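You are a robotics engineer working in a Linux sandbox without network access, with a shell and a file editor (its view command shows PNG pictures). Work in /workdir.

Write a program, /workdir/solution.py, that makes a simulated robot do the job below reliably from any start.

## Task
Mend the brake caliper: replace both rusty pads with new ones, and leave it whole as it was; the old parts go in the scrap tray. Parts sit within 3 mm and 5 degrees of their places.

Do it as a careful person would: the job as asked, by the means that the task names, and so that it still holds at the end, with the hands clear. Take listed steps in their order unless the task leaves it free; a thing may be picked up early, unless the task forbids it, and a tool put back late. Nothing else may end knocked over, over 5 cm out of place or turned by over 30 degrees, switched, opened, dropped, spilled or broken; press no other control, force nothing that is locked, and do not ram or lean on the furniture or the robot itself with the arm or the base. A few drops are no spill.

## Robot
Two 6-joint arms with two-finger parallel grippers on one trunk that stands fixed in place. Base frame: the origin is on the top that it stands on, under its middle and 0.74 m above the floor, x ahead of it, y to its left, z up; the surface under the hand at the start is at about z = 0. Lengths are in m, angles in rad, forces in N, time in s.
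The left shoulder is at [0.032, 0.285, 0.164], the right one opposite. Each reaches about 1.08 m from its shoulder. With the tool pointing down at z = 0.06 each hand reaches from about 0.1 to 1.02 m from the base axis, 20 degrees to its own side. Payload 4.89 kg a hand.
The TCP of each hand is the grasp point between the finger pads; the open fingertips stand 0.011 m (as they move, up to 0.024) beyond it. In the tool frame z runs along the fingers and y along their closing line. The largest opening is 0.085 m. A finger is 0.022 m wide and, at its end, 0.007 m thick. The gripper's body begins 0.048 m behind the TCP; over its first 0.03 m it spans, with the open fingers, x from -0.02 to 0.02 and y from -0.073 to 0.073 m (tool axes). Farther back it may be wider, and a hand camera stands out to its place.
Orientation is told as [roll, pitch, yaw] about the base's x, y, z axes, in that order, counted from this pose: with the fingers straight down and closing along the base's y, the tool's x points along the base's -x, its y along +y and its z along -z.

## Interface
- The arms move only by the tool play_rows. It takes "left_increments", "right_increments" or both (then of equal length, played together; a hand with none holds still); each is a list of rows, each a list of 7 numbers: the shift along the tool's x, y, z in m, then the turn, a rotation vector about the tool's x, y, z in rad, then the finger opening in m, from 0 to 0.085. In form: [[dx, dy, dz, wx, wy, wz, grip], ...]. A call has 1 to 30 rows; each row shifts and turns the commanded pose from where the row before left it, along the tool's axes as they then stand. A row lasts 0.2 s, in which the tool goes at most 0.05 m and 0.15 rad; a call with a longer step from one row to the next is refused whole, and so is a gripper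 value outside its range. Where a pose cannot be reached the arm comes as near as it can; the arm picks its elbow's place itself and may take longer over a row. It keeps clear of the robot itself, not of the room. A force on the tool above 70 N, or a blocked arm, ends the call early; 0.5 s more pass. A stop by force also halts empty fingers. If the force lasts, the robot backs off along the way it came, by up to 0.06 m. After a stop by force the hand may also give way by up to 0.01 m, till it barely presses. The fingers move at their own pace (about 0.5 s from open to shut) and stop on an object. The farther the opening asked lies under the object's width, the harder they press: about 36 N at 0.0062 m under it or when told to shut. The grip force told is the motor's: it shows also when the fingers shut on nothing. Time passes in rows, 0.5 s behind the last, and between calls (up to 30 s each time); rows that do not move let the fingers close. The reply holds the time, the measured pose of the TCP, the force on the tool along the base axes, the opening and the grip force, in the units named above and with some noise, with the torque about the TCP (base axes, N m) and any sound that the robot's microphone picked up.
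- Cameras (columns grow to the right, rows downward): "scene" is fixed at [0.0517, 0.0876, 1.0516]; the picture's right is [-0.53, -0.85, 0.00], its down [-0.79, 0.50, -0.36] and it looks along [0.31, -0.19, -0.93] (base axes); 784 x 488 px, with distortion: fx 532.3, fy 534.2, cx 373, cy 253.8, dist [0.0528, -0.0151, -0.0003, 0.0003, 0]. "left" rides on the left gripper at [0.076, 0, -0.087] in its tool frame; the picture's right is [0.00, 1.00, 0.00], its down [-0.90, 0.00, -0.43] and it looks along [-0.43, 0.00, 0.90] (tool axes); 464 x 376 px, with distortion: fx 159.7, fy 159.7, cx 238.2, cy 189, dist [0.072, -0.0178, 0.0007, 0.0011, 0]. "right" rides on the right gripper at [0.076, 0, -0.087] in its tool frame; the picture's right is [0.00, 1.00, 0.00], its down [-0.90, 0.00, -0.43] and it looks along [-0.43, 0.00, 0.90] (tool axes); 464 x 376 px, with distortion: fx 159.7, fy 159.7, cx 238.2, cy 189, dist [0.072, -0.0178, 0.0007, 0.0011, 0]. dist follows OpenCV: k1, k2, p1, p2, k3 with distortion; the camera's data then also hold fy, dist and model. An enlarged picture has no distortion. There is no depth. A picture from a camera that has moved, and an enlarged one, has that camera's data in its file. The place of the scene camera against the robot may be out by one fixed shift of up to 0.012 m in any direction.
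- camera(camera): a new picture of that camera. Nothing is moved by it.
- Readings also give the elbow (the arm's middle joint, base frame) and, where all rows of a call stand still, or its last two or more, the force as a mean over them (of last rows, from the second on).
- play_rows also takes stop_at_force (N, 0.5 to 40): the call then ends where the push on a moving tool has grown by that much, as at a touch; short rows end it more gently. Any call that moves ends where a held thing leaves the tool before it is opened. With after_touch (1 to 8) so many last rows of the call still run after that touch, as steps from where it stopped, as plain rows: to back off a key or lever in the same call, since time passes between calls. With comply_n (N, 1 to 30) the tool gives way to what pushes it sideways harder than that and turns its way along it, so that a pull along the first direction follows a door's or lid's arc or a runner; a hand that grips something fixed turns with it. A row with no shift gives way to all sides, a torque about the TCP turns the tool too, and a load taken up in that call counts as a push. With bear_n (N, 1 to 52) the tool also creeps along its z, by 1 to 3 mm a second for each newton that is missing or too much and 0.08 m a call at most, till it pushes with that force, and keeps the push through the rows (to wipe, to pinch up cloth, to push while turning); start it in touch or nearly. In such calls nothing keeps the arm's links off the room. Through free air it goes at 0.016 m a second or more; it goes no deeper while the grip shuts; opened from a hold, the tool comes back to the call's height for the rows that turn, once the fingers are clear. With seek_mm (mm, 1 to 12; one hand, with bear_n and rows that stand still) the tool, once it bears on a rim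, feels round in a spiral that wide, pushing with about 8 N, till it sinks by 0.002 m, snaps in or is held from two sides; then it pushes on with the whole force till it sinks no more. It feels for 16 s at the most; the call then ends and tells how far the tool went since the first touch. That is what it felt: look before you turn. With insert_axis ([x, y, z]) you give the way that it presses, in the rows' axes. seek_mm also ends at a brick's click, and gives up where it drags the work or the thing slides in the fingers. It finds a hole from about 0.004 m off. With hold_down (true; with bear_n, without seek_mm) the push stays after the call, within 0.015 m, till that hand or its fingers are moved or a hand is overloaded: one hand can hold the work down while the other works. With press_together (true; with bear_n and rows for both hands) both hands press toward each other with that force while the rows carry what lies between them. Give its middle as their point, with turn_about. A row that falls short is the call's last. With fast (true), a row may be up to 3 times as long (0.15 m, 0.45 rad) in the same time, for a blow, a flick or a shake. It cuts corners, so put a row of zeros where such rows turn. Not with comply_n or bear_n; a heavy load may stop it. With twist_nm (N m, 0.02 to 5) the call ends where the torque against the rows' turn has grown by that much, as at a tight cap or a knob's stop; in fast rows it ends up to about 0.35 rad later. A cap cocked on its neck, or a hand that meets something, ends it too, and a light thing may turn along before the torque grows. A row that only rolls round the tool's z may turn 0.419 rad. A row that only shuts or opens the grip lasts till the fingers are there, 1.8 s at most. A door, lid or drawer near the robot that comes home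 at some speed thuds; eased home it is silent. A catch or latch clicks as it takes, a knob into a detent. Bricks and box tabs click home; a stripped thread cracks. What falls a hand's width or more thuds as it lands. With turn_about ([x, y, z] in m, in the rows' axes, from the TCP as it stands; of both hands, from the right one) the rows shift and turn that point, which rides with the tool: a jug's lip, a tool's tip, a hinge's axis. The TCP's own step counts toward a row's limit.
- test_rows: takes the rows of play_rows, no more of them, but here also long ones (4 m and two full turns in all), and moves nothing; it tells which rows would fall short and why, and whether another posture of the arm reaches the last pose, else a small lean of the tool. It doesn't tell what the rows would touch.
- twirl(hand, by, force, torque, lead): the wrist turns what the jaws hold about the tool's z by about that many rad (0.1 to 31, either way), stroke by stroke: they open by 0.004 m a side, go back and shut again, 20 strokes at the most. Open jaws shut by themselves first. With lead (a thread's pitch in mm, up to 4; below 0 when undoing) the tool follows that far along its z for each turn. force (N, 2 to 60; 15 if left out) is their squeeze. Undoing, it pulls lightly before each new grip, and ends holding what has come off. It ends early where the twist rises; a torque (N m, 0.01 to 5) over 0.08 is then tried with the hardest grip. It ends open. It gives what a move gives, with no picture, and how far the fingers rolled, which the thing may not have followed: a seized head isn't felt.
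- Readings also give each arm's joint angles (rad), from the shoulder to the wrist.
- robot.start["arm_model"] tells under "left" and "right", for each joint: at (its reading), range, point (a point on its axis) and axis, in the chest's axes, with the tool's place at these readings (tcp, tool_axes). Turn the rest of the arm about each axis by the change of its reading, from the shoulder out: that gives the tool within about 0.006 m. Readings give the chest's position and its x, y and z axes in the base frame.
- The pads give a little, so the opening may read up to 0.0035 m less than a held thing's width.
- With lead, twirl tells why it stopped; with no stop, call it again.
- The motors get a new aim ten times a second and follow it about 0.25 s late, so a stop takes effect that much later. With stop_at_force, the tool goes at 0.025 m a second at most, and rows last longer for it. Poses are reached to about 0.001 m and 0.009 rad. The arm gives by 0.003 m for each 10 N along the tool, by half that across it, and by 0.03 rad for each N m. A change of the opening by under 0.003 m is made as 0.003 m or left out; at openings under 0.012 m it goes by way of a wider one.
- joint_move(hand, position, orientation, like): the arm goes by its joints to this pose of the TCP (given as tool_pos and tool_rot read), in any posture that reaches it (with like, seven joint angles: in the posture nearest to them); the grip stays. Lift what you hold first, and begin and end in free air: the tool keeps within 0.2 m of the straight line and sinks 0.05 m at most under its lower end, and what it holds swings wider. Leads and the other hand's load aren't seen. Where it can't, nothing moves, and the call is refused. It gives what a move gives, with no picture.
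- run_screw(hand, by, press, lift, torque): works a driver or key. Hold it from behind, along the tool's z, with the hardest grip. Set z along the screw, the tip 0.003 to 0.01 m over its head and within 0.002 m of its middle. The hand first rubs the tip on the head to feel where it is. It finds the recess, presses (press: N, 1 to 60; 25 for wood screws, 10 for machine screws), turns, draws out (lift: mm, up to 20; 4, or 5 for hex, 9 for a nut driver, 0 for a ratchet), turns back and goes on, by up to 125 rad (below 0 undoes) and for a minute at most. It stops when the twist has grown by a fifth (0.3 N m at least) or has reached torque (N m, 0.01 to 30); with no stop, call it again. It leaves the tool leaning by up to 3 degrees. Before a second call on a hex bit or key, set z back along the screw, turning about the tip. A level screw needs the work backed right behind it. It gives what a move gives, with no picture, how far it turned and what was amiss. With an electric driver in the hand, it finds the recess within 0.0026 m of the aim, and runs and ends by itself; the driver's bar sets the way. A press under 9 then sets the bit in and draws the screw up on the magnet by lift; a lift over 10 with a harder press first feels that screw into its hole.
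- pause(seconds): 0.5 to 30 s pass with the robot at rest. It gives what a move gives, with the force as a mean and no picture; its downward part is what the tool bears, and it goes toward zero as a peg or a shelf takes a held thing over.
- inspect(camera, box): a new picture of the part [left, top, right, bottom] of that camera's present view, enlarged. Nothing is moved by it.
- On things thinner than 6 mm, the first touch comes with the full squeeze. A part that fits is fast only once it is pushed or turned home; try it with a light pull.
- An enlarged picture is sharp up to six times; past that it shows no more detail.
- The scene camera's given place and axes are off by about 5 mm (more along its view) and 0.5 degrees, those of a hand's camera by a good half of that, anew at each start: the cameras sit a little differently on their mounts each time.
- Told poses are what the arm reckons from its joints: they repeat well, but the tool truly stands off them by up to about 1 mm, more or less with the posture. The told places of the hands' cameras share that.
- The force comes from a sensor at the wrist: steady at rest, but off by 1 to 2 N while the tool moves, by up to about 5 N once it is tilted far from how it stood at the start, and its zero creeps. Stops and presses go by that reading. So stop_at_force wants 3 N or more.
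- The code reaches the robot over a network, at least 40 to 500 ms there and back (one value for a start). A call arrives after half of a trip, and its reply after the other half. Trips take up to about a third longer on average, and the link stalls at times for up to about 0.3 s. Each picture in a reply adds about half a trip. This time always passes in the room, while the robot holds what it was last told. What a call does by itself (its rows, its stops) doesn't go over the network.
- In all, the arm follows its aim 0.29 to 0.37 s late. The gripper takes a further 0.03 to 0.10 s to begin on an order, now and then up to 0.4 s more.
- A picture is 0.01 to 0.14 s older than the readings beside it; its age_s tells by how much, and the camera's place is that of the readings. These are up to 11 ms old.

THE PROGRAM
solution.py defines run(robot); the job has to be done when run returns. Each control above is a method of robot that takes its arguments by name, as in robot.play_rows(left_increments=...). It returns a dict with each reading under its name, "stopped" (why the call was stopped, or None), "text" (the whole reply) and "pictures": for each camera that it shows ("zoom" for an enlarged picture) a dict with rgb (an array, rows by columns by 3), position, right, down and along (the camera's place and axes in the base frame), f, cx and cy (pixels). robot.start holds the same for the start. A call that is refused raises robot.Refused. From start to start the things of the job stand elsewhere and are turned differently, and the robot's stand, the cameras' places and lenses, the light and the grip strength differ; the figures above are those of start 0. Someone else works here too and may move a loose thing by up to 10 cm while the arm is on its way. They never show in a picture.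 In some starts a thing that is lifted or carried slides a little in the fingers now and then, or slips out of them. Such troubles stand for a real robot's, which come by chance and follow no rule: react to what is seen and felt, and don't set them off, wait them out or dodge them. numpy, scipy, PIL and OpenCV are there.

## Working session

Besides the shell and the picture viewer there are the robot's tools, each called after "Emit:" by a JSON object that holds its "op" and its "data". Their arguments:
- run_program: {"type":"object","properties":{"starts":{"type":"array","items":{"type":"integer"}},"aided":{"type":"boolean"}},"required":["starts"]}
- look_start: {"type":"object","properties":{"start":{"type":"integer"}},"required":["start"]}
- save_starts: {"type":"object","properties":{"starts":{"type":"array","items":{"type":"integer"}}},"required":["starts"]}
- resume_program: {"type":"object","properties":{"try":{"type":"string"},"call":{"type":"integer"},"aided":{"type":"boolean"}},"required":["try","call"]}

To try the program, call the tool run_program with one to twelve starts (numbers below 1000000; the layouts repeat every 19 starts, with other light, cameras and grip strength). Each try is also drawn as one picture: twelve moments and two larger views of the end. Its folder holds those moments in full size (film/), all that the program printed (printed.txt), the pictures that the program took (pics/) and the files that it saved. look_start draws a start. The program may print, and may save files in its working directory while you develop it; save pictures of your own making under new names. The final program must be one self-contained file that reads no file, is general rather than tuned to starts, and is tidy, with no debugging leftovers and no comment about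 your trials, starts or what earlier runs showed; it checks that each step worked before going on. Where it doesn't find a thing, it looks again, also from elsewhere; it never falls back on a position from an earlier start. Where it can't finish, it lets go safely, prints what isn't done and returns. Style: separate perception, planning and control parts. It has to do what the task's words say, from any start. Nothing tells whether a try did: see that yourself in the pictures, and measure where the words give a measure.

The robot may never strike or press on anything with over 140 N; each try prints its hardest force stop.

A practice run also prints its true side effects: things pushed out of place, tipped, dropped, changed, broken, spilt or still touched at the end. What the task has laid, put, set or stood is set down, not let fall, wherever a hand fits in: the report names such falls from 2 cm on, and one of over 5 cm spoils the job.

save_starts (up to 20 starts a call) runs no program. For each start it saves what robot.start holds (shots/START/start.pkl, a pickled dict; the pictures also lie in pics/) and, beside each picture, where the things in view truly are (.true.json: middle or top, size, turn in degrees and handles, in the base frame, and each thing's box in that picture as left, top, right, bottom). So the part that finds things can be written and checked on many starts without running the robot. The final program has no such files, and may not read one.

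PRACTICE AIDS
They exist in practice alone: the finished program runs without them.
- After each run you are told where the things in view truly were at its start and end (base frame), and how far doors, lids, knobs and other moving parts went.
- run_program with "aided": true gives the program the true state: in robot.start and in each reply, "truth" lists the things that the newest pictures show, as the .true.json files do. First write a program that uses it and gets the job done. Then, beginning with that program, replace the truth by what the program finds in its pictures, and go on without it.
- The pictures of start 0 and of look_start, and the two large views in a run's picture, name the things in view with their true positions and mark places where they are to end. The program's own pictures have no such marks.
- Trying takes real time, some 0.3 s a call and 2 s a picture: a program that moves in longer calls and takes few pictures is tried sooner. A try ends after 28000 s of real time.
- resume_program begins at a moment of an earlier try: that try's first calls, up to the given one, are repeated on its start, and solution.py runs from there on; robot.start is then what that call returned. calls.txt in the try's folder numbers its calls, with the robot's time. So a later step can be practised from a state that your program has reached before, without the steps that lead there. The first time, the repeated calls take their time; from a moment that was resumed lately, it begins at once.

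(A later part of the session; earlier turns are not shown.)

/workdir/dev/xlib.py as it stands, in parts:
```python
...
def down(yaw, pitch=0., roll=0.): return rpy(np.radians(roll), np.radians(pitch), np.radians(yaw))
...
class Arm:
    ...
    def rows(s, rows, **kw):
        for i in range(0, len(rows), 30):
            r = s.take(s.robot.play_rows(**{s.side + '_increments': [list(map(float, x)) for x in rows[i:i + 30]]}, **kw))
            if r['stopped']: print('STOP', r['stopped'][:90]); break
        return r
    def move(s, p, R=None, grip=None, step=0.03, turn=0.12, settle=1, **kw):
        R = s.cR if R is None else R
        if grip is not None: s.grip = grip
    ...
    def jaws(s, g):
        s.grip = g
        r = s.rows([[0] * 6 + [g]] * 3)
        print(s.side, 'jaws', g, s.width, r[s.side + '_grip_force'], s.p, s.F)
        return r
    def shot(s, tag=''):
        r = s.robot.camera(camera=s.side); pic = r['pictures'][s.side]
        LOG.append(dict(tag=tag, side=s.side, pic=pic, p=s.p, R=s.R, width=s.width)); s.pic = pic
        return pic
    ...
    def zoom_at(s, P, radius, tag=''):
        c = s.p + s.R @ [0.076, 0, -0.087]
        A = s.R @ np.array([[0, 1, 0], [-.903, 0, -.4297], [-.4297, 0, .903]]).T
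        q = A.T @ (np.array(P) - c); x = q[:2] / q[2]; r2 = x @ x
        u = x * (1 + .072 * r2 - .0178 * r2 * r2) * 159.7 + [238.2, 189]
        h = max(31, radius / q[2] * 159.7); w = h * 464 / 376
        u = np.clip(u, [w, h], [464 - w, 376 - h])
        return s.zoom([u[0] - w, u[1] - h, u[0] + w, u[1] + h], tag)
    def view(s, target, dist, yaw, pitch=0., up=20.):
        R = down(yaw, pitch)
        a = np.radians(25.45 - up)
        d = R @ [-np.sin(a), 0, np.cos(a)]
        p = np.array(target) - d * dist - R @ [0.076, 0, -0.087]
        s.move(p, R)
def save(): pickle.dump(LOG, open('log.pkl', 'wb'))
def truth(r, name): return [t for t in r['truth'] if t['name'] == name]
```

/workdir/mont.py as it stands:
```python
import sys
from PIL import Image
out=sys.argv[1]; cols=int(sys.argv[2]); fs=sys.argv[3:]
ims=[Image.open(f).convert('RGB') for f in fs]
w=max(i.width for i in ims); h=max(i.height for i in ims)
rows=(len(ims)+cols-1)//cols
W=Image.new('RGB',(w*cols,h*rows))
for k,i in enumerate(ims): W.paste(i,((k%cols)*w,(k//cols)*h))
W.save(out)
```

```bash
cd /workdir; python3 - <<'E'
s=open('dev/xlib.py').read()
s=s.replace("print('STOP', r['stopped'][:90]); break","\n                print('STOP', r['stopped'][:90])\n                if 'as much as was asked' not in r['stopped']: save(); raise RuntimeError(r['stopped'])\n                break")
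s=s.replace("        s.r = r\n","        s.r = r\n        for k in r:\n            if 'sound' in k or 'heard' in k: print('  SOUND', k, r[k])\n")
open('dev/xlib.py','w').write(s)
E
cat > dev/e4.py <<'E'
def run(robot):
    cal = np.array(truth(robot.start, 'anti-rattle plate')[0]['centre']); cal[2] = 0
    R = Arm(robot, 'right'); L = Arm(robot, 'left')
    def tr(*names):
        r = robot.camera(camera='right')
        for name in names:
            for t in truth(r, name): print('   TRUE', t['name'], (np.array(t['centre'])-cal)*1e3, t['yaw'], t['tilt'])
    L.move([0.3, 0.4, 0.4], down(0), 0.0)
    L.move([0.25, 0.35, 0.3], down(-90))
    R.move([0.4, -0.25, 0.38], down(0))
    R.move([0.3, -0.1, 0.3], down(90))
    y = -0.026
    H = cal + [-0.054, y, 0.119 + 0.0195]
    R.move(H + [0, 0, 0.05], down(180), 0.03)
    RL = down(-90, -40)
    tip = cal + [0.035, 0.055, 0.118]
    P = tip - RL[:, 2] * 0.024
    L.move(P + [0, 0, 0.05], RL); L.move(P + [0, 0, 0.005], step=0.01)
    L.move(P + [0, 0, -0.01], step=0.001, stop_at_force=4)
    r = L.rows([[0]*7]*8, bear_n=45, hold_down=True, insert_axis=list(RL.T @ [0, 0, -1.])); print(L.p - P, L.F, L.T, [ (k, r[k]) for k in r if not k.startswith(('left_','right_','chest','text','truth'))])
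    R.move(H, step=0.01); R.jaws(0.0); L.shot(); L.zoom_at(cal + [-0.05, y, 0.125], 0.03); robot.camera(camera='scene')
    tr('retaining pin', 'four-piston caliper')
    for d in np.arange(0.002, 0.03, 0.002):
        R.move(H + [-d, 0, 0], step=0.002)
    tr('retaining pin', 'four-piston caliper')
    for d in np.arange(0.02, -0.015, -0.002):
        R.move(H + [-d, 0, 0], step=0.002)
        if R.F[0] < -42: break
    tr('retaining pin', 'four-piston caliper')
    R.move(H, step=0.002)
    for d in np.arange(0.002, 0.018, 0.002):
        R.move(H + [-d, 0, 0], step=0.002)
    tr('retaining pin', 'four-piston caliper')
    print(R.r['left_contact_force'])
    save()
E
cat dev/xlib.py dev/e4.py > solution.py
```

```text
(no output)
```

Emit:
{"op": "run_program", "data": {"starts": [0], "aided": true}}

```text
start 0: the program ran to its end; ended at 89 s after 59 calls; force stops 0; side effects: pad caliper is still touched; pad pin is still touched; picture: runs/006_start0/film.png
truly, at the start (base frame, m): new blue pad middle [0.224, -0.282, 0.054], turned -126.0 degrees; new blue pad middle [0.177, -0.247, 0.054], turned 54.0 degrees; anti-rattle plate middle [0.33, -0.01, 0.123], turned -90.0 degrees; retaining pin middle [0.324, 0.016, 0.119], turned -90.0 degrees; retaining pin middle [0.324, -0.036, 0.119], turned -90.0 degrees; rusty pad middle [0.353, -0.01, 0.096], turned -90.0 degrees; rusty pad middle [0.307, -0.01, 0.096], turned 90.0 degrees; scrap tray inside top [0.315, 0.245, 0.004], turned -90.0 degrees; leaflet middle [0.583, 0.084, 0.133], turned -91.0 degrees; four-piston caliper middle [0.33, -0.01, 0.065], turned -90.0 degrees; scrap tray middle [0.315, 0.245, 0.014], turned -90.0 degrees
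truly, at the end (base frame, m): new blue pad middle [0.224, -0.282, 0.054], turned -126.0 degrees; new blue pad middle [0.177, -0.247, 0.054], turned 54.0 degrees; anti-rattle plate middle [0.335, -0.01, 0.123], turned -89.0 degrees; retaining pin middle [0.328, 0.015, 0.119], turned -89.0 degrees; retaining pin middle [0.313, -0.037, 0.12], turned -91.0 degrees; rusty pad middle [0.358, -0.01, 0.096], turned -89.0 degrees; rusty pad middle [0.312, -0.011, 0.096], turned 91.0 degrees; scrap tray inside top [0.315, 0.245, 0.004], turned -90.0 degrees; four-piston caliper middle [0.335, -0.01, 0.065], turned -89.0 degrees; leaflet middle [0.583, 0.084, 0.133], turned -91.0 degrees; scrap tray middle [0.315, 0.245, 0.014], turned -90.0 degrees; pad stand middle [0.201, -0.265, 0.017], turned -126.0 degrees
85] err mm [-3.5  0.3 -0.2] mrad [-3.  7. -2.] F [-11.9  -0.4   1.5] w 0.012 t 63.0
right move [ 0.274  -0.036   0.1385] err mm [-3.6  0.  -0.2] mrad [-3.  7. -2.] F [-13.5  -0.7   2.2] w 0.012 t 64.4
right move [ 0.276  -0.036   0.1385] err mm [-3.9  0.2 -0.2] mrad [-5.  9. -2.] F [-13.1  -1.8   2.3] w 0.012 t 65.7
right move [ 0.278  -0.036   0.1385] err mm [-3.4  0.1 -0.3] mrad [-5.  9. -2.] F [-13.1  -1.5   2.3] w 0.012 t 67.1
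right move [ 0.28   -0.036   0.1385] err mm [-3.5  0.  -0.3] mrad [-5.  9. -2.] F [-13.4  -1.3   1.7] w 0.012 t 68.5
right move [ 0.282  -0.036   0.1385] err mm [-3.7  0.1 -0.3] mrad [-5.  9. -1.] F [-14.7  -1.3   2.1] w 0.012 t 69.9
right move [ 0.284  -0.036   0.1385] err mm [-5.  -0.2 -0.4] mrad [-7. 10.  1.] F [-18.1  -3.3   2.3] w 0.012 t 71.0
right move [ 0.286  -0.036   0.1385] err mm [-5.5 -0.5 -0.3] mrad [-7. 13.  4.] F [-20.1  -2.9   2.7] w 0.012 t 72.4
right move [ 0.288  -0.036   0.1385] err mm [-6.1 -0.9 -0.3] mrad [-9. 14.  7.] F [-22.7  -5.1   3.4] w 0.012 t 73.8
right move [ 0.29   -0.036   0.1385] err mm [-6.6 -1.  -0.2] mrad [-9. 16.  9.] F [-24.2  -6.9   4.2] w 0.012 t 75.1
   TRUE retaining pin [ -1.  25. 119.] -89.0 90
   TRUE retaining pin [  0. -26. 119.] -89.0 90
   TRUE four-piston caliper [ 6. -1. 65.] -89.0 0
right move [ 0.276  -0.036   0.1385] err mm [ 4.7 -0.9  0.2] mrad [ -7. -16.   0.] F [14.4 -3.7 -0.1] w 0.012 t 77.6
right move [ 0.274  -0.036   0.1385] err mm [ 4.7 -0.9  0. ] mrad [ -9. -16.  -2.] F [14.5 -4.3 -0.7] w 0.012 t 79.0
right move [ 0.272  -0.036   0.1385] err mm [ 4.5 -0.8  0.1] mrad [ -7. -16.  -2.] F [14.4 -2.4  0.1] w 0.012 t 80.4
right move [ 0.27   -0.036   0.1385] err mm [ 4.4 -0.6  0.1] mrad [ -7. -16.  -2.] F [14.4 -2.7 -0.3] w 0.012 t 81.7
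right move [ 0.268  -0.036   0.1385] err mm [ 4.3 -0.5  0.1] mrad [ -7. -16.  -2.] F [13.6 -2.9  0.3] w 0.012 t 83.1
right move [ 0.266  -0.036   0.1385] err mm [ 4.9 -0.9  0.3] mrad [ -7. -14.  -2.] F [13.5 -2.7 -0.2] w 0.012 t 84.5
right move [ 0.264  -0.036   0.1385] err mm [ 4.8 -0.6  0.1] mrad [ -8. -14.  -4.] F [13.2 -2.4  0.3] w 0.0115 t 85.8
right move [ 0.262  -0.036   0.1385] err mm [ 4.4 -0.5  0.4] mrad [ -7. -14.  -6.] F [13.3 -2.2  0. ] w 0.012 t 87.2
right move [ 0.26   -0.036   0.1385] err mm [ 5.1 -0.4  0.2] mrad [ -7. -12.  -5.] F [13.6 -2.6  0.4] w 0.012 t 88.6
   TRUE retaining pin [ -2.  25. 119.] -89.0 90
   TRUE retaining pin [-17. -27. 120.] -91.0 89
   TRUE four-piston caliper [ 5.  0. 65.] -89.0 0
[0.1, 1.6, 44.2]
```

```bash
cd /workdir; sed -n 6,48p runs/006_start0/printed.txt | cut -c1-400 | sed 's/right move//; s/ \+/ /g'; cd runs/006_start0/pics; ls *.png | tr '\n' ' '
```

```text
left move [0.365 0.0604 0.1864] err mm [-0.2 -0.5 -0.1] mrad [2. 3. 1.] F [-0.9 0.6 1.4] w 0.0 t 20.4
left move [0.365 0.0604 0.1414] err mm [ 0.4 -0.3 0.7] mrad [2. 3. 2.] F [-1.3 0.6 1.2] w 0.0 t 22.4
STOP stopped in row 8 (left hand): the force on the tool changed by as much as was asked; the c
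left move [0.365 0.0604 0.1264] err mm [-0.3 -0.4 10.8] mrad [2. 3. 2.] F [-1.3 0.6 2.3] w 0.0 t 24.5
[-0.0003 0.0001 0.0005] [-12.2 2.2 46.4] [-0.11 0.02 0.26] [('stopped', None), ('clock', 26.9), ("left joints allow a turn about the tool's z of", [1.745, -4.363]), ('pictures', {})]
 [ 0.276 -0.036 0.1385] err mm [ 0.5 0.8 -0.1] mrad [-3. -3. -2.] F [0.1 0.3 0. ] w 0.0305 t 29.1
right jaws 0.0 0.012 36.0 [ 0.2766 -0.0356 0.1386] [0.5 0.4 0.3]
 TRUE retaining pin [ -6. 26. 119.] -90.0 90
 TRUE retaining pin [ -6. -26. 119.] -90.0 90
 TRUE four-piston caliper [ 0. 0. 65.] -90.0 0
 [ 0.274 -0.036 0.1385] err mm [2.6 0.4 0.1] mrad [-3. -6. -4.] F [ 5.7 1.2 -0.1] w 0.012 t 32.5
 [ 0.272 -0.036 0.1385] err mm [4.1 0.3 0.1] mrad [ -4. -10. -4.] F [11.6 0.5 -0.3] w 0.012 t 33.9
 [ 0.27 -0.036 0.1385] err mm [ 4. -0.1 0.3] mrad [ -4. -12. -2.] F [11.5 1.2 0.1] w 0.012 t 35.2
 [ 0.268 -0.036 0.1385] err mm [3.9 0. 0.6] mrad [ -4. -14. -4.] F [12.3 0.3 0.3] w 0.012 t 36.6
 [ 0.266 -0.036 0.1385] err mm [4.4 0.1 0.6] mrad [ -2. -16. -2.] F [11.7 1. -0.1] w 0.012 t 38.0
 [ 0.264 -0.036 0.1385] err mm [4.3 0.2 0.4] mrad [ -4. -16. -4.] F [12.1 0.6 0.3] w 0.012 t 39.3
 [ 0.262 -0.036 0.1385] err mm [4.4 0.3 0.3] mrad [ -4. -14. -4.] F [11.1 0. 0.3] w 0.012 t 40.7
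 [ 0.26 -0.036 0.1385] err mm [4.3 0.5 0.5] mrad [ -4. -16. -4.] F [12.4 -0.1 -0.1] w 0.012 t 42.1
 [ 0.258 -0.036 0.1385] err mm [4.2 0.4 0.4] mrad [ -4. -16. -4.] F [12.3 -0.3 0.3] w 0.012 t 43.4
 [ 0.256 -0.036 0.1385] err mm [4.2 0.6 0.4] mrad [ -4. -16. -4.] F [12.1 0. 0.3] w 0.012 t 44.9
 [ 0.254 -0.036 0.1385] err mm [3.7 0.2 0.4] mrad [ -4. -12. -2.] F [11.6 0.7 -0.5] w 0.012 t 46.2
 [ 0.252 -0.036 0.1385] err mm [4. 0.5 0.5] mrad [ -3. -16. -4.] F [12. -1. -0.5] w 0.012 t 47.6
 [ 0.25 -0.036 0.1385] err mm [4.5 0.3 0.3] mrad [ -2. -16. -2.] F [12.1 0.8 -0.2] w 0.012 t 49.0
 [ 0.248 -0.036 0.1385] err mm [4. 0.4 0.2] mrad [ -3. -16. -2.] F [11.2 0.2 0.8] w 0.012 t 50.1
 TRUE retaining pin [ -6. 26. 119.] -90.0 90
 TRUE retaining pin [-30. -26. 120.] -90.0 90
 TRUE four-piston caliper [ 0. 0. 65.] -90.0 0
 [ 0.256 -0.036 0.1385] err mm [-2.8 0.3 0.1] mrad [-4. 5. -2.] F [-10.4 -0.6 1.1] w 0.012 t 52.0
 [ 0.258 -0.036 0.1385] err mm [-3.6 0.5 0. ] mrad [-5. 9. -2.] F [-12.3 -1.4 1. ] w 0.012 t 53.4
 [ 0.26 -0.036 0.1385] err mm [-3.2 0.4 -0.1] mrad [-3. 7. -2.] F [-12.8 -0.9 0.8] w 0.012 t 54.8
 [ 0.262 -0.036 0.1385] err mm [-2.9 0.4 -0.2] mrad [-3. 7. -1.] F [-11.5 -0.3 1. ] w 0.012 t 56.1
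 [ 0.264 -0.036 0.1385] err mm [-2.9 0.2 0. ] mrad [-3. 7. -2.] F [-11.5 -1.1 1. ] w 0.012 t 57.5
 [ 0.266 -0.036 0.1385] err mm [-3.6 0.4 -0.3] mrad [-5. 9. -2.] F [-13.2 -2.2 1.5] w 0.012 t 58.9
 [ 0.268 -0.036 0.1385] err mm [-3.4 0.2 -0.2] mrad [-3. 7. -2.] F [-12.9 -0.8 0.7] w 0.012 t 60.2
 [ 0.27 -0.036 0.1385] err mm [-3.4 0.2 -0.4] mrad [-3. 7. -2.] F [-11.5 -0.5 1.7] w 0.012 t 61.6
 [ 0.272 -0.036 0.1385] err mm [-3.5 0.3 -0.2] mrad [-3. 7. -2.] F [-11.9 -0.4 1.5] w 0.012 t 63.0
 [ 0.274 -0.036 0.1385] err mm [-3.6 0. -0.2] mrad [-3. 7. -2.] F [-13.5 -0.7 2.2] w 0.012 t 64.4
 [ 0.276 -0.036 0.1385] err mm [-3.9 0.2 -0.2] mrad [-5. 9. -2.] F [-13.1 -1.8 2.3] w 0.012 t 65.7
 [ 0.278 -0.036 0.1385] err mm [-3.4 0.1 -0.3] mrad [-5. 9. -2.] F [-13.1 -1.5 2.3] w 0.012 t 67.1
 [ 0.28 -0.036 0.1385] err mm [-3.5 0. -0.3] mrad [-5. 9. -2.] F [-13.4 -1.3 1.7] w 0.012 t 68.5
 [ 0.282 -0.036 0.1385] err mm [-3.7 0.1 -0.3] mrad [-5. 9. -1.] F [-14.7 -1.3 2.1] w 0.012 t 69.9
 [ 0.284 -0.036 0.1385] err mm [-5. -0.2 -0.4] mrad [-7. 10. 1.] F [-18.1 -3.3 2.3] w 0.012 t 71.0
 [ 0.286 -0.036 0.1385] err mm [-5.5 -0.5 -0.3] mrad [-7. 13. 4.] F [-20.1 -2.9 2.7] w 0.012 t 72.4
000_left.png 000_right.png 000_scene.png 016_left.png 017_zoom.png 018_scene.png 019_right.png 037_right.png 061_right.png 073_right.png 
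```

```bash
cd /workdir/runs/006_start0/pics; python3 - <<'E'
from PIL import Image
W=Image.new('RGB',(464*3,380))
for i,f in enumerate(['016_left.png','017_zoom.png','037_right.png']): W.paste(Image.open(f),(464*i,0))
W.save('/tmp/a.png')
E
cd /workdir; cat > dev/e5.py <<'E'
def run(robot):
    cal = np.array(truth(robot.start, 'anti-rattle plate')[0]['centre']); cal[2] = 0
    R = Arm(robot, 'right'); L = Arm(robot, 'left')
    def tr(*names):
        r = robot.camera(camera='right')
        for name in names:
            for t in truth(r, name): print('   TRUE', t['name'], (np.array(t['centre'])-cal)*1e3, t['yaw'], t['tilt'])
    L.move([0.3, 0.4, 0.4], down(0), 0.0)
    L.move([0.25, 0.35, 0.3], down(-90))
    R.move([0.4, -0.25, 0.38], down(0))
    R.move([0.3, -0.1, 0.3], down(90))
    RL = down(-90, -45)
    tip = cal + [0.04, 0.06, 0.118]
    P = tip - RL[:, 2] * 0.024
    L.move(P + [0, 0, 0.05], RL); L.move(P + [0, 0, 0.005], step=0.01)
    L.move(P + [0, 0, -0.01], step=0.001, stop_at_force=4)
    for i in range(4):
        L.move(L.cp + (L.F - [0, 0, 45]) * 0.00017, step=0.002)
    T = cal + [0, 0, 0.115]
    for k, y in enumerate((-0.026, 0.026)):
        H = cal + [-0.054, y, 0.119 + 0.0195]
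        R.move(H + [0, 0, 0.05], down(180), 0.03)
        R.move(H, step=0.01); R.jaws(0.0)
        for d in np.arange(0.006, 0.103, 0.006):
            R.move(H + [-d, 0, 0], step=0.002)
        R.shot(); R.zoom_at(cal + [-0.05, y, 0.119], 0.02); R.zoom_at(cal + [-0.1, y, 0.119], 0.06);L.zoom_at(cal + [-0.1, y, 0.125], 0.06)
        tr('retaining pin', 'four-piston caliper')
        R.move(H + [-0.12, 0, 0.05]); 
        P = np.array([0.14 + 0.05 * k, -0.02, 0.0255])
        R.move(P + [0, 0, 0.15], down(90)); R.move(P + [0, 0, 0.01]); R.move(P + [0, 0, -0.005], step=0.001, stop_at_force=4)
        R.jaws(0.025); R.move(P + [0, 0, 0.05]); R.shot(); R.zoom_at([P[0], P[1] - 0.045, 0.005], 0.06); tr('retaining pin'); R.move(P + [0, 0, 0.2])
    L.move(L.cp + [0, 0, 0.03], step=0.005); L.view(T, 0.3, -90, -60, 20)
    R.view(T, 0.2, 0, 0)
    R.view(T + [-0.04, 0, 0], 0.2, 0, -60, 30); R.shot(); R.zoom_at(T + [-0.04, 0, 0], 0.04);
    R.view(T, 0.2, 0, 0); R.zoom_at(T, 0.075)
    K = cal + [0, 0, 0.118 + 0.0235]
    R.move(K + [0, 0, 0.05], down(0), 0.04); R.move(K, step=0.01); R.shot(); R.jaws(0); R.move(K + [0, 0, 0.004], step=0.005); R.move(K + [0, 0, 0.05], step=0.005); R.shot(); L.zoom_at(cal + [0, 0, 0.16], 0.06)
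    P = np.array([0.19, 0.09, 0.0295])
    R.move(P + [0, 0, 0.17]); R.move(P + [0, 0, 0.01]); R.move(P + [0, 0, -0.005], step=0.001, stop_at_force=4)
    R.jaws(0.04); R.move(P + [0, 0, 0.05]); R.shot(); R.move(P + [0, 0, 0.2]); tr('anti-rattle plate', 'retaining pin')
    R.view(T, 0.2, 0, 0, 25); R.zoom_at(T, 0.055)
    R.view(T, 0.2, 90, 0, 25); R.zoom_at(T, 0.055); tr('rusty pad')
    save()
E
cat dev/xlib.py dev/e5.py > solution.py
```

```text
(no output)
```

View /tmp/a.png

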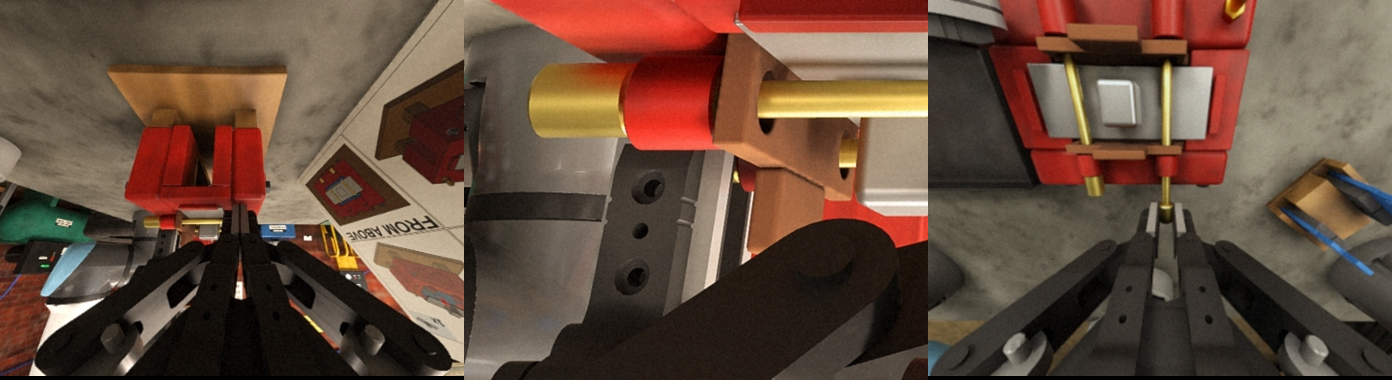

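Emit:
{"op": "run_program", "data": {"starts": [0], "aided": true}}

```text
start 0: the program crashed; ended at 119 s after 72 calls; force stops 0; side effects: pad caliper was pushed out of place; picture: runs/007_start0/film.png
truly, at the start (base frame, m): new blue pad middle [0.224, -0.282, 0.054], turned -126.0 degrees; new blue pad middle [0.177, -0.247, 0.054], turned 54.0 degrees; anti-rattle plate middle [0.33, -0.01, 0.123], turned -90.0 degrees; retaining pin middle [0.324, 0.016, 0.119], turned -90.0 degrees; retaining pin middle [0.324, -0.036, 0.119], turned -90.0 degrees; rusty pad middle [0.353, -0.01, 0.096], turned -90.0 degrees; rusty pad middle [0.307, -0.01, 0.096], turned 90.0 degrees; scrap tray inside top [0.315, 0.245, 0.004], turned -90.0 degrees; leaflet middle [0.583, 0.084, 0.133], turned -91.0 degrees; four-piston caliper middle [0.33, -0.01, 0.065], turned -90.0 degrees; scrap tray middle [0.315, 0.245, 0.014], turned -90.0 degrees
truly, at the end (base frame, m): new blue pad middle [0.224, -0.282, 0.054], turned -126.0 degrees; new blue pad middle [0.177, -0.247, 0.054], turned 54.0 degrees; anti-rattle plate middle [0.178, -0.008, 0.127], turned -90.0 degrees; retaining pin middle [0.171, 0.017, 0.123], turned -91.0 degrees; retaining pin middle [0.106, -0.069, 0.005], turned 29.0 degrees; rusty pad middle [0.201, -0.008, 0.099], turned -90.0 degrees; rusty pad middle [0.155, -0.009, 0.101], turned 90.0 degrees; scrap tray inside top [0.315, 0.245, 0.004], turned -90.0 degrees; four-piston caliper middle [0.175, -0.009, 0.068], turned -90.0 degrees; leaflet middle [0.583, 0.084, 0.133], turned -91.0 degrees; scrap tray middle [0.315, 0.245, 0.014], turned -90.0 degrees; pad stand middle [0.201, -0.265, 0.017], turned -126.0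 degrees
4. -9.  6.] F [10.   0.   0.2] w 0.012 t 94.2
right move [0.246  0.016  0.1385] err mm [ 3.1 -0.3  0.7] mrad [-1. -9.  4.] F [9.6 1.1 0.4] w 0.012 t 95.8
right move [0.24   0.016  0.1385] err mm [ 3.4 -0.3  0.6] mrad [-1. -6.  6.] F [ 9.5  0.6 -0.2] w 0.012 t 97.6
right move [0.234  0.016  0.1385] err mm [ 3.8 -0.2  0.6] mrad [-1. -8.  6.] F [10.5  1.5  0.9] w 0.012 t 99.4
right move [0.228  0.016  0.1385] err mm [ 3.2 -0.2  0.4] mrad [-3. -9.  4.] F [10.1 -0.1 -0.1] w 0.012 t 100.9
right move [0.222  0.016  0.1385] err mm [ 2.6 -0.5  0.7] mrad [-3. -9.  4.] F [9.1 0.7 0. ] w 0.012 t 102.7
right move [0.216  0.016  0.1385] err mm [ 3.9 -0.6  0.6] mrad [-3. -7.  6.] F [10.1 -0.9  1.6] w 0.012 t 104.5
right move [0.21   0.016  0.1385] err mm [ 3.3 -0.7  0.6] mrad [-3. -7.  6.] F [ 9.   0.  -0.1] w 0.012 t 106.2
right move [0.204  0.016  0.1385] err mm [ 3.3 -0.4  0.6] mrad [-4. -7.  4.] F [ 9.6  0.3 -0.3] w 0.012 t 108.0
right move [0.198  0.016  0.1385] err mm [ 3.6 -0.3  0.5] mrad [-2. -8.  5.] F [9.  0.9 0.2] w 0.012 t 109.8
right move [0.192  0.016  0.1385] err mm [ 3.6 -0.4  0.8] mrad [-2. -8.  5.] F [10.9  1.4  1.6] w 0.012 t 111.5
right move [0.186  0.016  0.1385] err mm [ 3.7 -0.4  0.5] mrad [-3. -8.  5.] F [10.   0.4 -0.4] w 0.012 t 113.3
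right move [0.18   0.016  0.1385] err mm [ 3.4 -0.4  0.6] mrad [-3. -8.  5.] F [9.8 1.1 0. ] w 0.012 t 114.9
right move [0.174  0.016  0.1385] err mm [ 3.2 -0.4  0.4] mrad [-2. -8.  5.] F [9.9 1.2 0.1] w 0.012 t 116.7
   TRUE retaining pin [-104.   27.  119.] -89.0 90
   TRUE retaining pin [-192.  -58.    5.] 180.0 88
   TRUE four-piston caliper [-96.   1.  65.] -88.0 0
STOP stopped in row 3 (right hand): the held thing left the tool; the commanded pose is now the
Traceback (most recent call last):
  File "solution.py", line 100, in run
    R.move(H + [-0.12, 0, 0.05]);
    ~~~~~~^^^^^^^^^^^^^^^^^^^^^^
  File "solution.py", line 40, in move
    r = s.rows(rows, **kw)
  File "solution.py", line 27, in rows
    if 'as much as was asked' not in r['stopped']: save(); raise RuntimeError(r['stopped'])
                                                           ^^^^^^^^^^^^^^^^^^^^^^^^^^^^^^^^
RuntimeError: stopped in row 3 (right hand): the held thing left the tool; the commanded pose is now the measured one
```

```bash
cd /workdir; sed -n 8,75p runs/007_start0/printed.txt | cut -c1-200 | sed 's/right move//; s/ \+/ /g; s/ t [0-9.]*$//'; cd runs/007_start0/pics; ls *.png | tr '\n' ' '
```

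```text
left move [0.37 0.067 0.125] err mm [ 0.3 -0.4 11.9] mrad [ 2. 2. -3.] F [-1.8 -0.7 2.7] w 0.0
left move [0.3697 0.0669 0.1298] err mm [0.6 0. 7. ] mrad [-9. 0. -3.] F [-6. 1. 21.9] w 0.0
left move [0.3687 0.067 0.1259] err mm [ 1.4 -0. 10.8] mrad [-14. -5. -3.] F [-4. 1.7 32.2] w 0.0
left move [0.368 0.0673 0.1237] err mm [ 1.7 -0.5 12.9] mrad [-20. -8. -4.] F [-2.7 0.1 40.2] w 0.0
left move [0.3675 0.0673 0.1229] err mm [ 2.2 -0.5 13.7] mrad [-20. -8. -6.] F [-2.8 0.3 40.4] w 0.0
 [ 0.276 -0.036 0.1885] err mm [ 0.3 0.5 -1.1] mrad [-5. -0. 2.] F [ 0.4 -0.2 0. ] w 0.0305
 [ 0.276 -0.036 0.1385] err mm [ 0.3 -0.2 -1. ] mrad [-5. 0. -0.] F [ 0. 0.4 -0.2] w 0.0305
right jaws 0.0 0.012 35.9 [ 0.2763 -0.0361 0.1377] [0.5 0.8 0.5]
 [ 0.27 -0.036 0.1385] err mm [ 3.6 -0.2 -0.4] mrad [ -5. -10. -2.] F [11.9 0.4 0. ] w 0.012
 [ 0.264 -0.036 0.1385] err mm [ 4.6 0.2 -0.1] mrad [ -5. -12. -2.] F [11.4 0.3 0.4] w 0.012
 [ 0.258 -0.036 0.1385] err mm [ 4.5 0. -0.3] mrad [ -5. -12. -2.] F [12.1 0.1 0.1] w 0.012
 [ 0.252 -0.036 0.1385] err mm [ 3.7 -0.3 -0.4] mrad [ -3. -12. 0.] F [11.7 1.2 0.3] w 0.012
 [ 0.246 -0.036 0.1385] err mm [ 3.8 -0.4 -0.4] mrad [ -5. -10. 0.] F [11.4 0.6 -0.3] w 0.012
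 [ 0.24 -0.036 0.1385] err mm [ 3.9 0. -0.2] mrad [-5. -8. 0.] F [10.6 1.1 -0.1] w 0.012
 [ 0.234 -0.036 0.1385] err mm [ 4.4 0.3 -0.3] mrad [ -5. -12. -2.] F [12.3 -0.1 0. ] w 0.012
 [ 0.228 -0.036 0.1385] err mm [ 4.4 0. -0.1] mrad [ -3. -12. -2.] F [12.3 0.1 -0.5] w 0.012
 [ 0.222 -0.036 0.1385] err mm [ 4.3 -0.3 -0.4] mrad [ -5. -12. -2.] F [11.9 0.2 -0.1] w 0.012
 [ 0.216 -0.036 0.1385] err mm [ 4. 0.1 -0.5] mrad [ -5. -10. 0.] F [11. 0.4 0. ] w 0.012
 [ 0.21 -0.036 0.1385] err mm [ 4.1 0.1 -0.5] mrad [ -5. -12. -2.] F [11. 0.2 0.4] w 0.012
 [ 0.204 -0.036 0.1385] err mm [ 4. 0.1 -0.2] mrad [ -5. -12. -2.] F [11.2 -0.2 -0.2] w 0.012
 [ 0.198 -0.036 0.1385] err mm [ 4.5 0.3 -0.4] mrad [ -3. -12. -2.] F [12.3 0.1 0.1] w 0.012
 [ 0.192 -0.036 0.1385] err mm [ 4.1 0.5 -0.3] mrad [ -3. -12. -2.] F [11.2 0. 0. ] w 0.012
 [ 0.186 -0.036 0.1385] err mm [ 0.7 0.2 -1.1] mrad [-5. 0. -0.] F [ 0.3 0.5 -0.3] w 0.012
 [ 0.18 -0.036 0.1385] err mm [ 1. 0.2 -1.4] mrad [-5. 0. -0.] F [0.6 0.2 0.3] w 0.012
 [ 0.174 -0.036 0.1385] err mm [ 1. -0.3 -1. ] mrad [-5. 0. -0.] F [ 0.6 0.3 -0.2] w 0.012
 TRUE retaining pin [ -7. 26. 119.] -90.0 90
 TRUE retaining pin [-108. -26. 119.] -90.0 89
 TRUE four-piston caliper [ 0. 0. 65.] -90.0 0
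 [ 0.156 -0.036 0.1885] err mm [ 0.1 0. -0.5] mrad [-5. 0. -0.] F [ 0.7 0.5 -0.8] w 0.012
 [ 0.14 -0.02 0.1755] err mm [-0.1 -0.1 -0.8] mrad [-3. 2. 0.] F [ 0.7 -0.2 0. ] w 0.012
 [ 0.14 -0.02 0.0355] err mm [ 0.5 -0.4 -0.5] mrad [-3. -0. 0.] F [ 0.6 0.3 -1. ] w 0.012
STOP stopped in row 13 (right hand): the force on the tool changed by as much as was asked; the
 [ 0.14 -0.02 0.0205] err mm [ 0.9 -0.5 4.1] mrad [-3. 2. 0.] F [0. 0.4 0.4] w 0.012
right jaws 0.025 0.0252 0.0 [ 0.1409 -0.0205 0.0246] [-0.2 0.5 0.3]
 [ 0.14 -0.02 0.0755] err mm [ 1. -0.3 -0.6] mrad [-3. 2. 0.] F [ 0.4 0.8 -0.1] w 0.0252
 TRUE retaining pin [ -7. 26. 119.] -90.0 90
 TRUE retaining pin [-192. -58. 5.] 180.0 88
 [ 0.14 -0.02 0.2255] err mm [ 0.5 -0.1 -0.6] mrad [-3. 2. 0.] F [ 0.1 0.4 -0.4] w 0.0252
 [0.276 0.016 0.1885] err mm [ 0.1 -0.1 -0.2] mrad [-9. -2. 2.] F [-0.2 0.5 -0.2] w 0.0305
 [0.276 0.016 0.1385] err mm [0.4 0.2 0.1] mrad [-9. -4. 1.] F [ 0.3 0.8 -0.2] w 0.0305
right jaws 0.0 0.012 35.9 [0.2764 0.0162 0.1387] [0.2 0.4 0.3]
 [0.27 0.016 0.1385] err mm [ 3.6 -0.3 0.1] mrad [-2. -7. 2.] F [ 9.7 1.4 -0.1] w 0.012
 [0.264 0.016 0.1385] err mm [ 2.7 -0.4 0.4] mrad [-2. -7. 4.] F [ 9.1 0.8 -0.2] w 0.012
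 [0.258 0.016 0.1385] err mm [ 4.1 -0.5 0.7] mrad [ -4. -11. 4.] F [11.2 0.4 1.4] w 0.012
 [0.252 0.016 0.1385] err mm [ 3.4 -0.3 0.6] mrad [-4. -9. 6.] F [10. 0. 0.2] w 0.012
 [0.246 0.016 0.1385] err mm [ 3.1 -0.3 0.7] mrad [-1. -9. 4.] F [9.6 1.1 0.4] w 0.012
 [0.24 0.016 0.1385] err mm [ 3.4 -0.3 0.6] mrad [-1. -6. 6.] F [ 9.5 0.6 -0.2] w 0.012
 [0.234 0.016 0.1385] err mm [ 3.8 -0.2 0.6] mrad [-1. -8. 6.] F [10.5 1.5 0.9] w 0.012
 [0.228 0.016 0.1385] err mm [ 3.2 -0.2 0.4] mrad [-3. -9. 4.] F [10.1 -0.1 -0.1] w 0.012
 [0.222 0.016 0.1385] err mm [ 2.6 -0.5 0.7] mrad [-3. -9. 4.] F [9.1 0.7 0. ] w 0.012
 [0.216 0.016 0.1385] err mm [ 3.9 -0.6 0.6] mrad [-3. -7. 6.] F [10.1 -0.9 1.6] w 0.012
 [0.21 0.016 0.1385] err mm [ 3.3 -0.7 0.6] mrad [-3. -7. 6.] F [ 9. 0. -0.1] w 0.012
 [0.204 0.016 0.1385] err mm [ 3.3 -0.4 0.6] mrad [-4. -7. 4.] F [ 9.6 0.3 -0.3] w 0.012
 [0.198 0.016 0.1385] err mm [ 3.6 -0.3 0.5] mrad [-2. -8. 5.] F [9. 0.9 0.2] w 0.012
 [0.192 0.016 0.1385] err mm [ 3.6 -0.4 0.8] mrad [-2. -8. 5.] F [10.9 1.4 1.6] w 0.012
 [0.186 0.016 0.1385] err mm [ 3.7 -0.4 0.5] mrad [-3. -8. 5.] F [10. 0.4 -0.4] w 0.012
 [0.18 0.016 0.1385] err mm [ 3.4 -0.4 0.6] mrad [-3. -8. 5.] F [9.8 1.1 0. ] w 0.012
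 [0.174 0.016 0.1385] err mm [ 3.2 -0.4 0.4] mrad [-2. -8. 5.] F [9.9 1.2 0.1] w 0.012
 TRUE retaining pin [-104. 27. 119.] -89.0 90
 TRUE retaining pin [-192. -58. 5.] 180.0 88
 TRUE four-piston caliper [-96. 1. 65.] -88.0 0
STOP stopped in row 3 (right hand): the held thing left the tool; the commanded pose is now the
Traceback (most recent call last):
 File "solution.py", line 100, in run
000_left.png 000_right.png 000_scene.png 043_right.png 044_zoom.png 045_zoom.png 046_zoom.png 047_right.png 056_right.png 057_zoom.png 058_right.png 087_right.png 088_zoom.png 089_zoom.png 090_zoom.png 091_right.png 
```

```bash
cd /workdir/runs/007_start0/pics; python3 /workdir/mont.py /tmp/a.png 3 043_right.png 044_zoom.png 045_zoom.png 046_zoom.png 057_zoom.png 090_zoom.png
```

```text
(no output)
```

View /tmp/a.png

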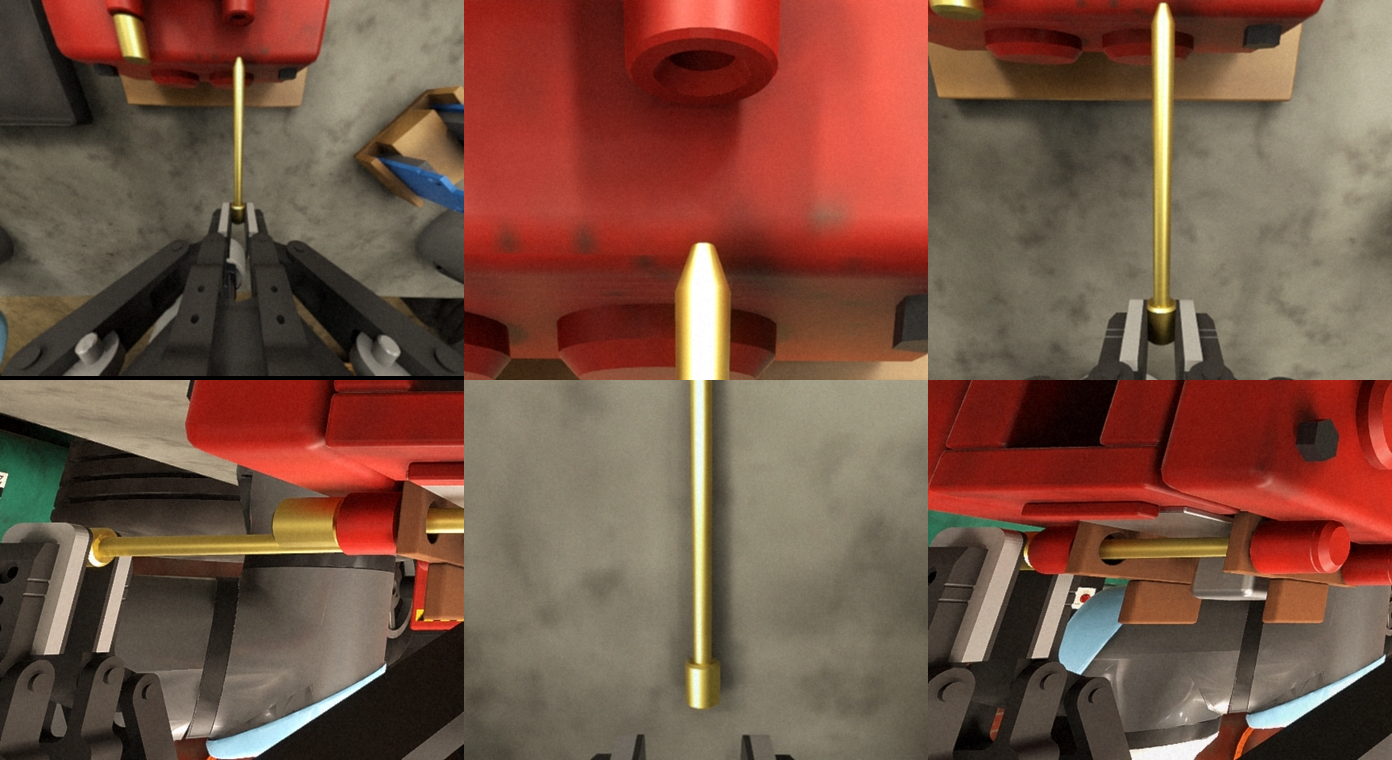

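View /workdir/runs/007_start0/film.png

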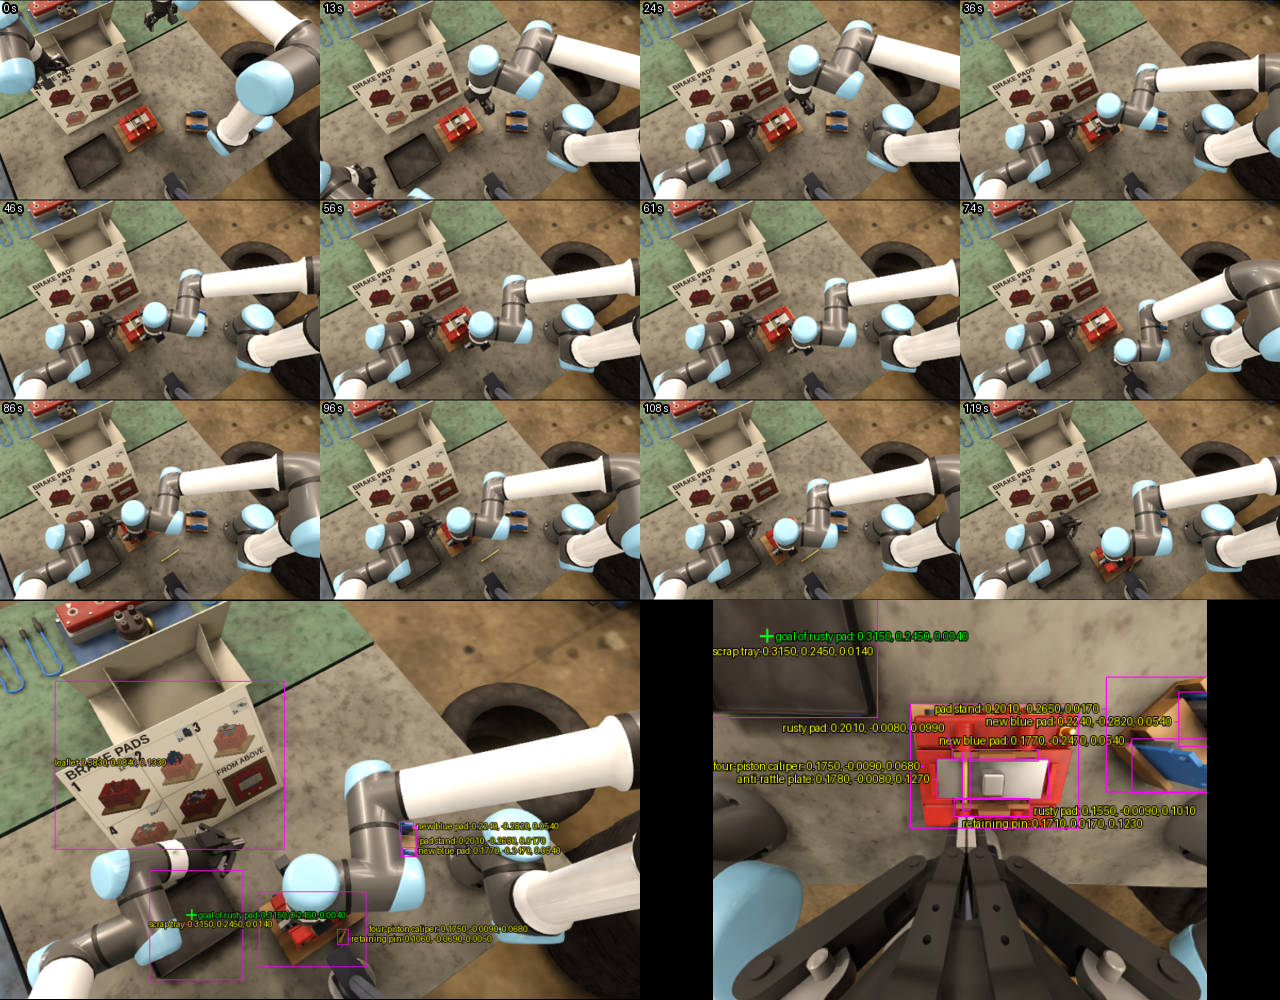

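```bash
cd /workdir; python3 - <<'E'
s=open('dev/e5.py').read()
s=s.replace("""    for i in range(4):
        L.move(L.cp + (L.F - [0, 0, 45]) * 0.00017, step=0.002)
""","""    for i in range(3):
        L.move(L.cp + (L.F - [0, 0, 45]) * 0.00017, step=0.002)
    L.rows([[0]*7]*4, bear_n=45, hold_down=True, insert_axis=list(RL.T @ [0, 0, -1.])); print('LF', L.F)
""")
s=s.replace("""        for d in np.arange(0.006, 0.103, 0.006):
            R.move(H + [-d, 0, 0], step=0.002)
""","""        print('LF', R.r['left_contact_force']); assert R.r['left_contact_force'][2] > 30
        for d in (0.01, 0.05, 0.102):
            R.move(H + [-d, 0, 0], step=0.003)
""")
s=s.replace("    save()\n","""    for k, x in enumerate((-0.0245, 0.0245)):
        G = cal + [x, 0, 0.124 + 0.0235]
        R.move(G + [0, 0, 0.05], down(90), 0.022); R.move(G, step=0.005, stop_at_force=6); R.shot(); R.jaws(0)
        for d in (0.005, 0.03, 0.09): R.move(G + [0, 0, d], step=0.005)
        R.shot(); L.shot(); L.zoom_at(G + [0, 0, 0.04], 0.07); tr('rusty pad')
        P = np.array([0.33 + 0.06 * k, -0.2, 0.0975])
        R.move(P + [0, 0, 0.15]); R.move(P + [0, 0, 0.01], down(90)); R.move(P + [0, 0, -0.005], step=0.001, stop_at_force=4)
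        R.jaws(0.025); R.move(P + [0, 0, 0.15]); R.shot(); tr('rusty pad')
    for yaw, pitch, up in ((90, 0, 25), (90, -30, 25), (0, 0, 25), (0, -25, 25), (0, 20, 25), (45, -25, 25)):
        R.view(T + [0, 0, -0.01], 0.21, yaw, pitch, up); R.zoom_at(T + [0, 0, -0.01], 0.05)
    for yaw in (0, 90, 180):
        R.view(T, 0.2, yaw, 0, 25); R.zoom_at(T, 0.08)
    S = np.array([0.201, -0.265, 0.05])
    R.move([0.3, -0.2, 0.3], down(90))
    for yaw, pitch in ((54, 0), (144, 0), (144, -35), (-36, 0)):
        R.view(S, 0.24, yaw, pitch, 25); R.zoom_at(S, 0.07)
    save()
""")
open('dev/e6.py','w').write(s)
E
cat dev/xlib.py dev/e6.py > solution.py
```

```text
(no output)
```

Emit:
{"op": "run_program", "data": {"starts": [0], "aided": true}}

```text
start 0: the program crashed; ended at 148 s after 88 calls; force stops 0; side effects: none; picture: runs/008_start0/film.png
truly, at the start (base frame, m): new blue pad middle [0.224, -0.282, 0.054], turned -126.0 degrees; new blue pad middle [0.177, -0.247, 0.054], turned 54.0 degrees; anti-rattle plate middle [0.33, -0.01, 0.123], turned -90.0 degrees; retaining pin middle [0.324, 0.016, 0.119], turned -90.0 degrees; retaining pin middle [0.324, -0.036, 0.119], turned -90.0 degrees; rusty pad middle [0.353, -0.01, 0.096], turned -90.0 degrees; rusty pad middle [0.307, -0.01, 0.096], turned 90.0 degrees; scrap tray inside top [0.315, 0.245, 0.004], turned -90.0 degrees; leaflet middle [0.583, 0.084, 0.133], turned -91.0 degrees; four-piston caliper middle [0.33, -0.01, 0.065], turned -90.0 degrees; scrap tray middle [0.315, 0.245, 0.014], turned -90.0 degrees
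truly, at the end (base frame, m): new blue pad middle [0.224, -0.282, 0.054], turned -126.0 degrees; new blue pad middle [0.177, -0.247, 0.054], turned 54.0 degrees; anti-rattle plate middle [0.19, 0.09, 0.011], turned -90.0 degrees; retaining pin middle [0.191, -0.069, 0.005], turned -180.0 degrees; retaining pin middle [0.138, -0.068, 0.005], turned 180.0 degrees; rusty pad middle [0.352, -0.01, 0.096], turned -90.0 degrees; rusty pad middle [0.308, -0.009, 0.096], turned 90.0 degrees; scrap tray inside top [0.315, 0.245, 0.004], turned -90.0 degrees; four-piston caliper middle [0.33, -0.01, 0.065], turned -90.0 degrees; scrap tray middle [0.315, 0.245, 0.014], turned -90.0 degrees; leaflet middle [0.583, 0.084, 0.133], turned -91.0 degrees; pad stand middle [0.201, -0.265, 0.017], turned -126.0 degrees
 err mm [-2.   0.2  0.2] mrad [-2.  2.  2.] F [ 0.5  0.5 -0.8] w 0.0199 t 121.3
right move [0.19   0.09   0.0395] err mm [-1.1 -0.1  0.4] mrad [-2.  2.  2.] F [-0.4  0.7 -0.7] w 0.0199 t 123.4
STOP stopped in row 13 (right hand): the force on the tool changed by as much as was asked; the
right move [0.19   0.09   0.0245] err mm [-1.3 -0.1  6.1] mrad [-2.  2.  2.] F [-0.2  0.1  0.2] w 0.0199 t 126.6
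right jaws 0.04 0.0401 0.1 [0.1887 0.0899 0.0305] [-0.1  0.4  0. ]
right move [0.19   0.09   0.0795] err mm [-1.3 -0.3  0.1] mrad [-2.  2.  2.] F [-0.1  0.4 -0.6] w 0.0401 t 129.5
right move [0.19   0.09   0.2295] err mm [-1.3 -0.3  0.5] mrad [-2.  2.  2.] F [ 0.3  0.7 -0.5] w 0.0401 t 131.8
   TRUE anti-rattle plate [-140.  100.   11.] -90.0 0
   TRUE retaining pin [-139.  -59.    5.] -180.0 88
   TRUE retaining pin [-192.  -58.    5.] 180.0 88
right move [ 0.4044 -0.01    0.228 ] err mm [-1.1  0.4  0.7] mrad [-2.  2.  2.] F [ 0.   0.7 -0.3] w 0.0401 t 134.5
right move [0.33   0.0644 0.228 ] err mm [-1.6  0.8  0.1] mrad [-5. -2. -2.] F [ 0.1 -0.1  0. ] w 0.0401 t 138.4
   TRUE rusty pad [23.  0. 96.] -90.0 0
   TRUE rusty pad [-23.   0.  96.] 90.0 0
right move [ 0.3055 -0.01    0.1975] err mm [-1.6  0.6  0.6] mrad [-4. -2. -4.] F [0.5 0.  0.2] w 0.0221 t 140.2
right move [ 0.3055 -0.01    0.1475] err mm [-1.5  0.5  1. ] mrad [-6. -2. -4.] F [0.  0.6 0.1] w 0.0221 t 143.4
right jaws 0 0.0048 33.9 [ 0.3044 -0.0096  0.1487] [2.5 0.  0.6]
right move [ 0.3055 -0.01    0.1525] err mm [-1.  -0.2  0.2] mrad [-5. -2. -2.] F [ 1.1 -0.1 -2.7] w 0.0048 t 146.5
STOP stopped in row 6 (right hand): the held thing left the tool; the commanded pose is now the
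Traceback (most recent call last):
  File "solution.py", line 120, in run
    for d in (0.005, 0.03, 0.09): R.move(G + [0, 0, d], step=0.005)
                                  ~~~~~~^^^^^^^^^^^^^^^^^^^^^^^^^^^
  File "solution.py", line 40, in move
    r = s.rows(rows, **kw)
  File "solution.py", line 27, in rows
    if 'as much as was asked' not in r['stopped']: save(); raise RuntimeError(r['stopped'])
                                                           ^^^^^^^^^^^^^^^^^^^^^^^^^^^^^^^^
RuntimeError: stopped in row 6 (right hand): the held thing left the tool; the commanded pose is now the measured one
```

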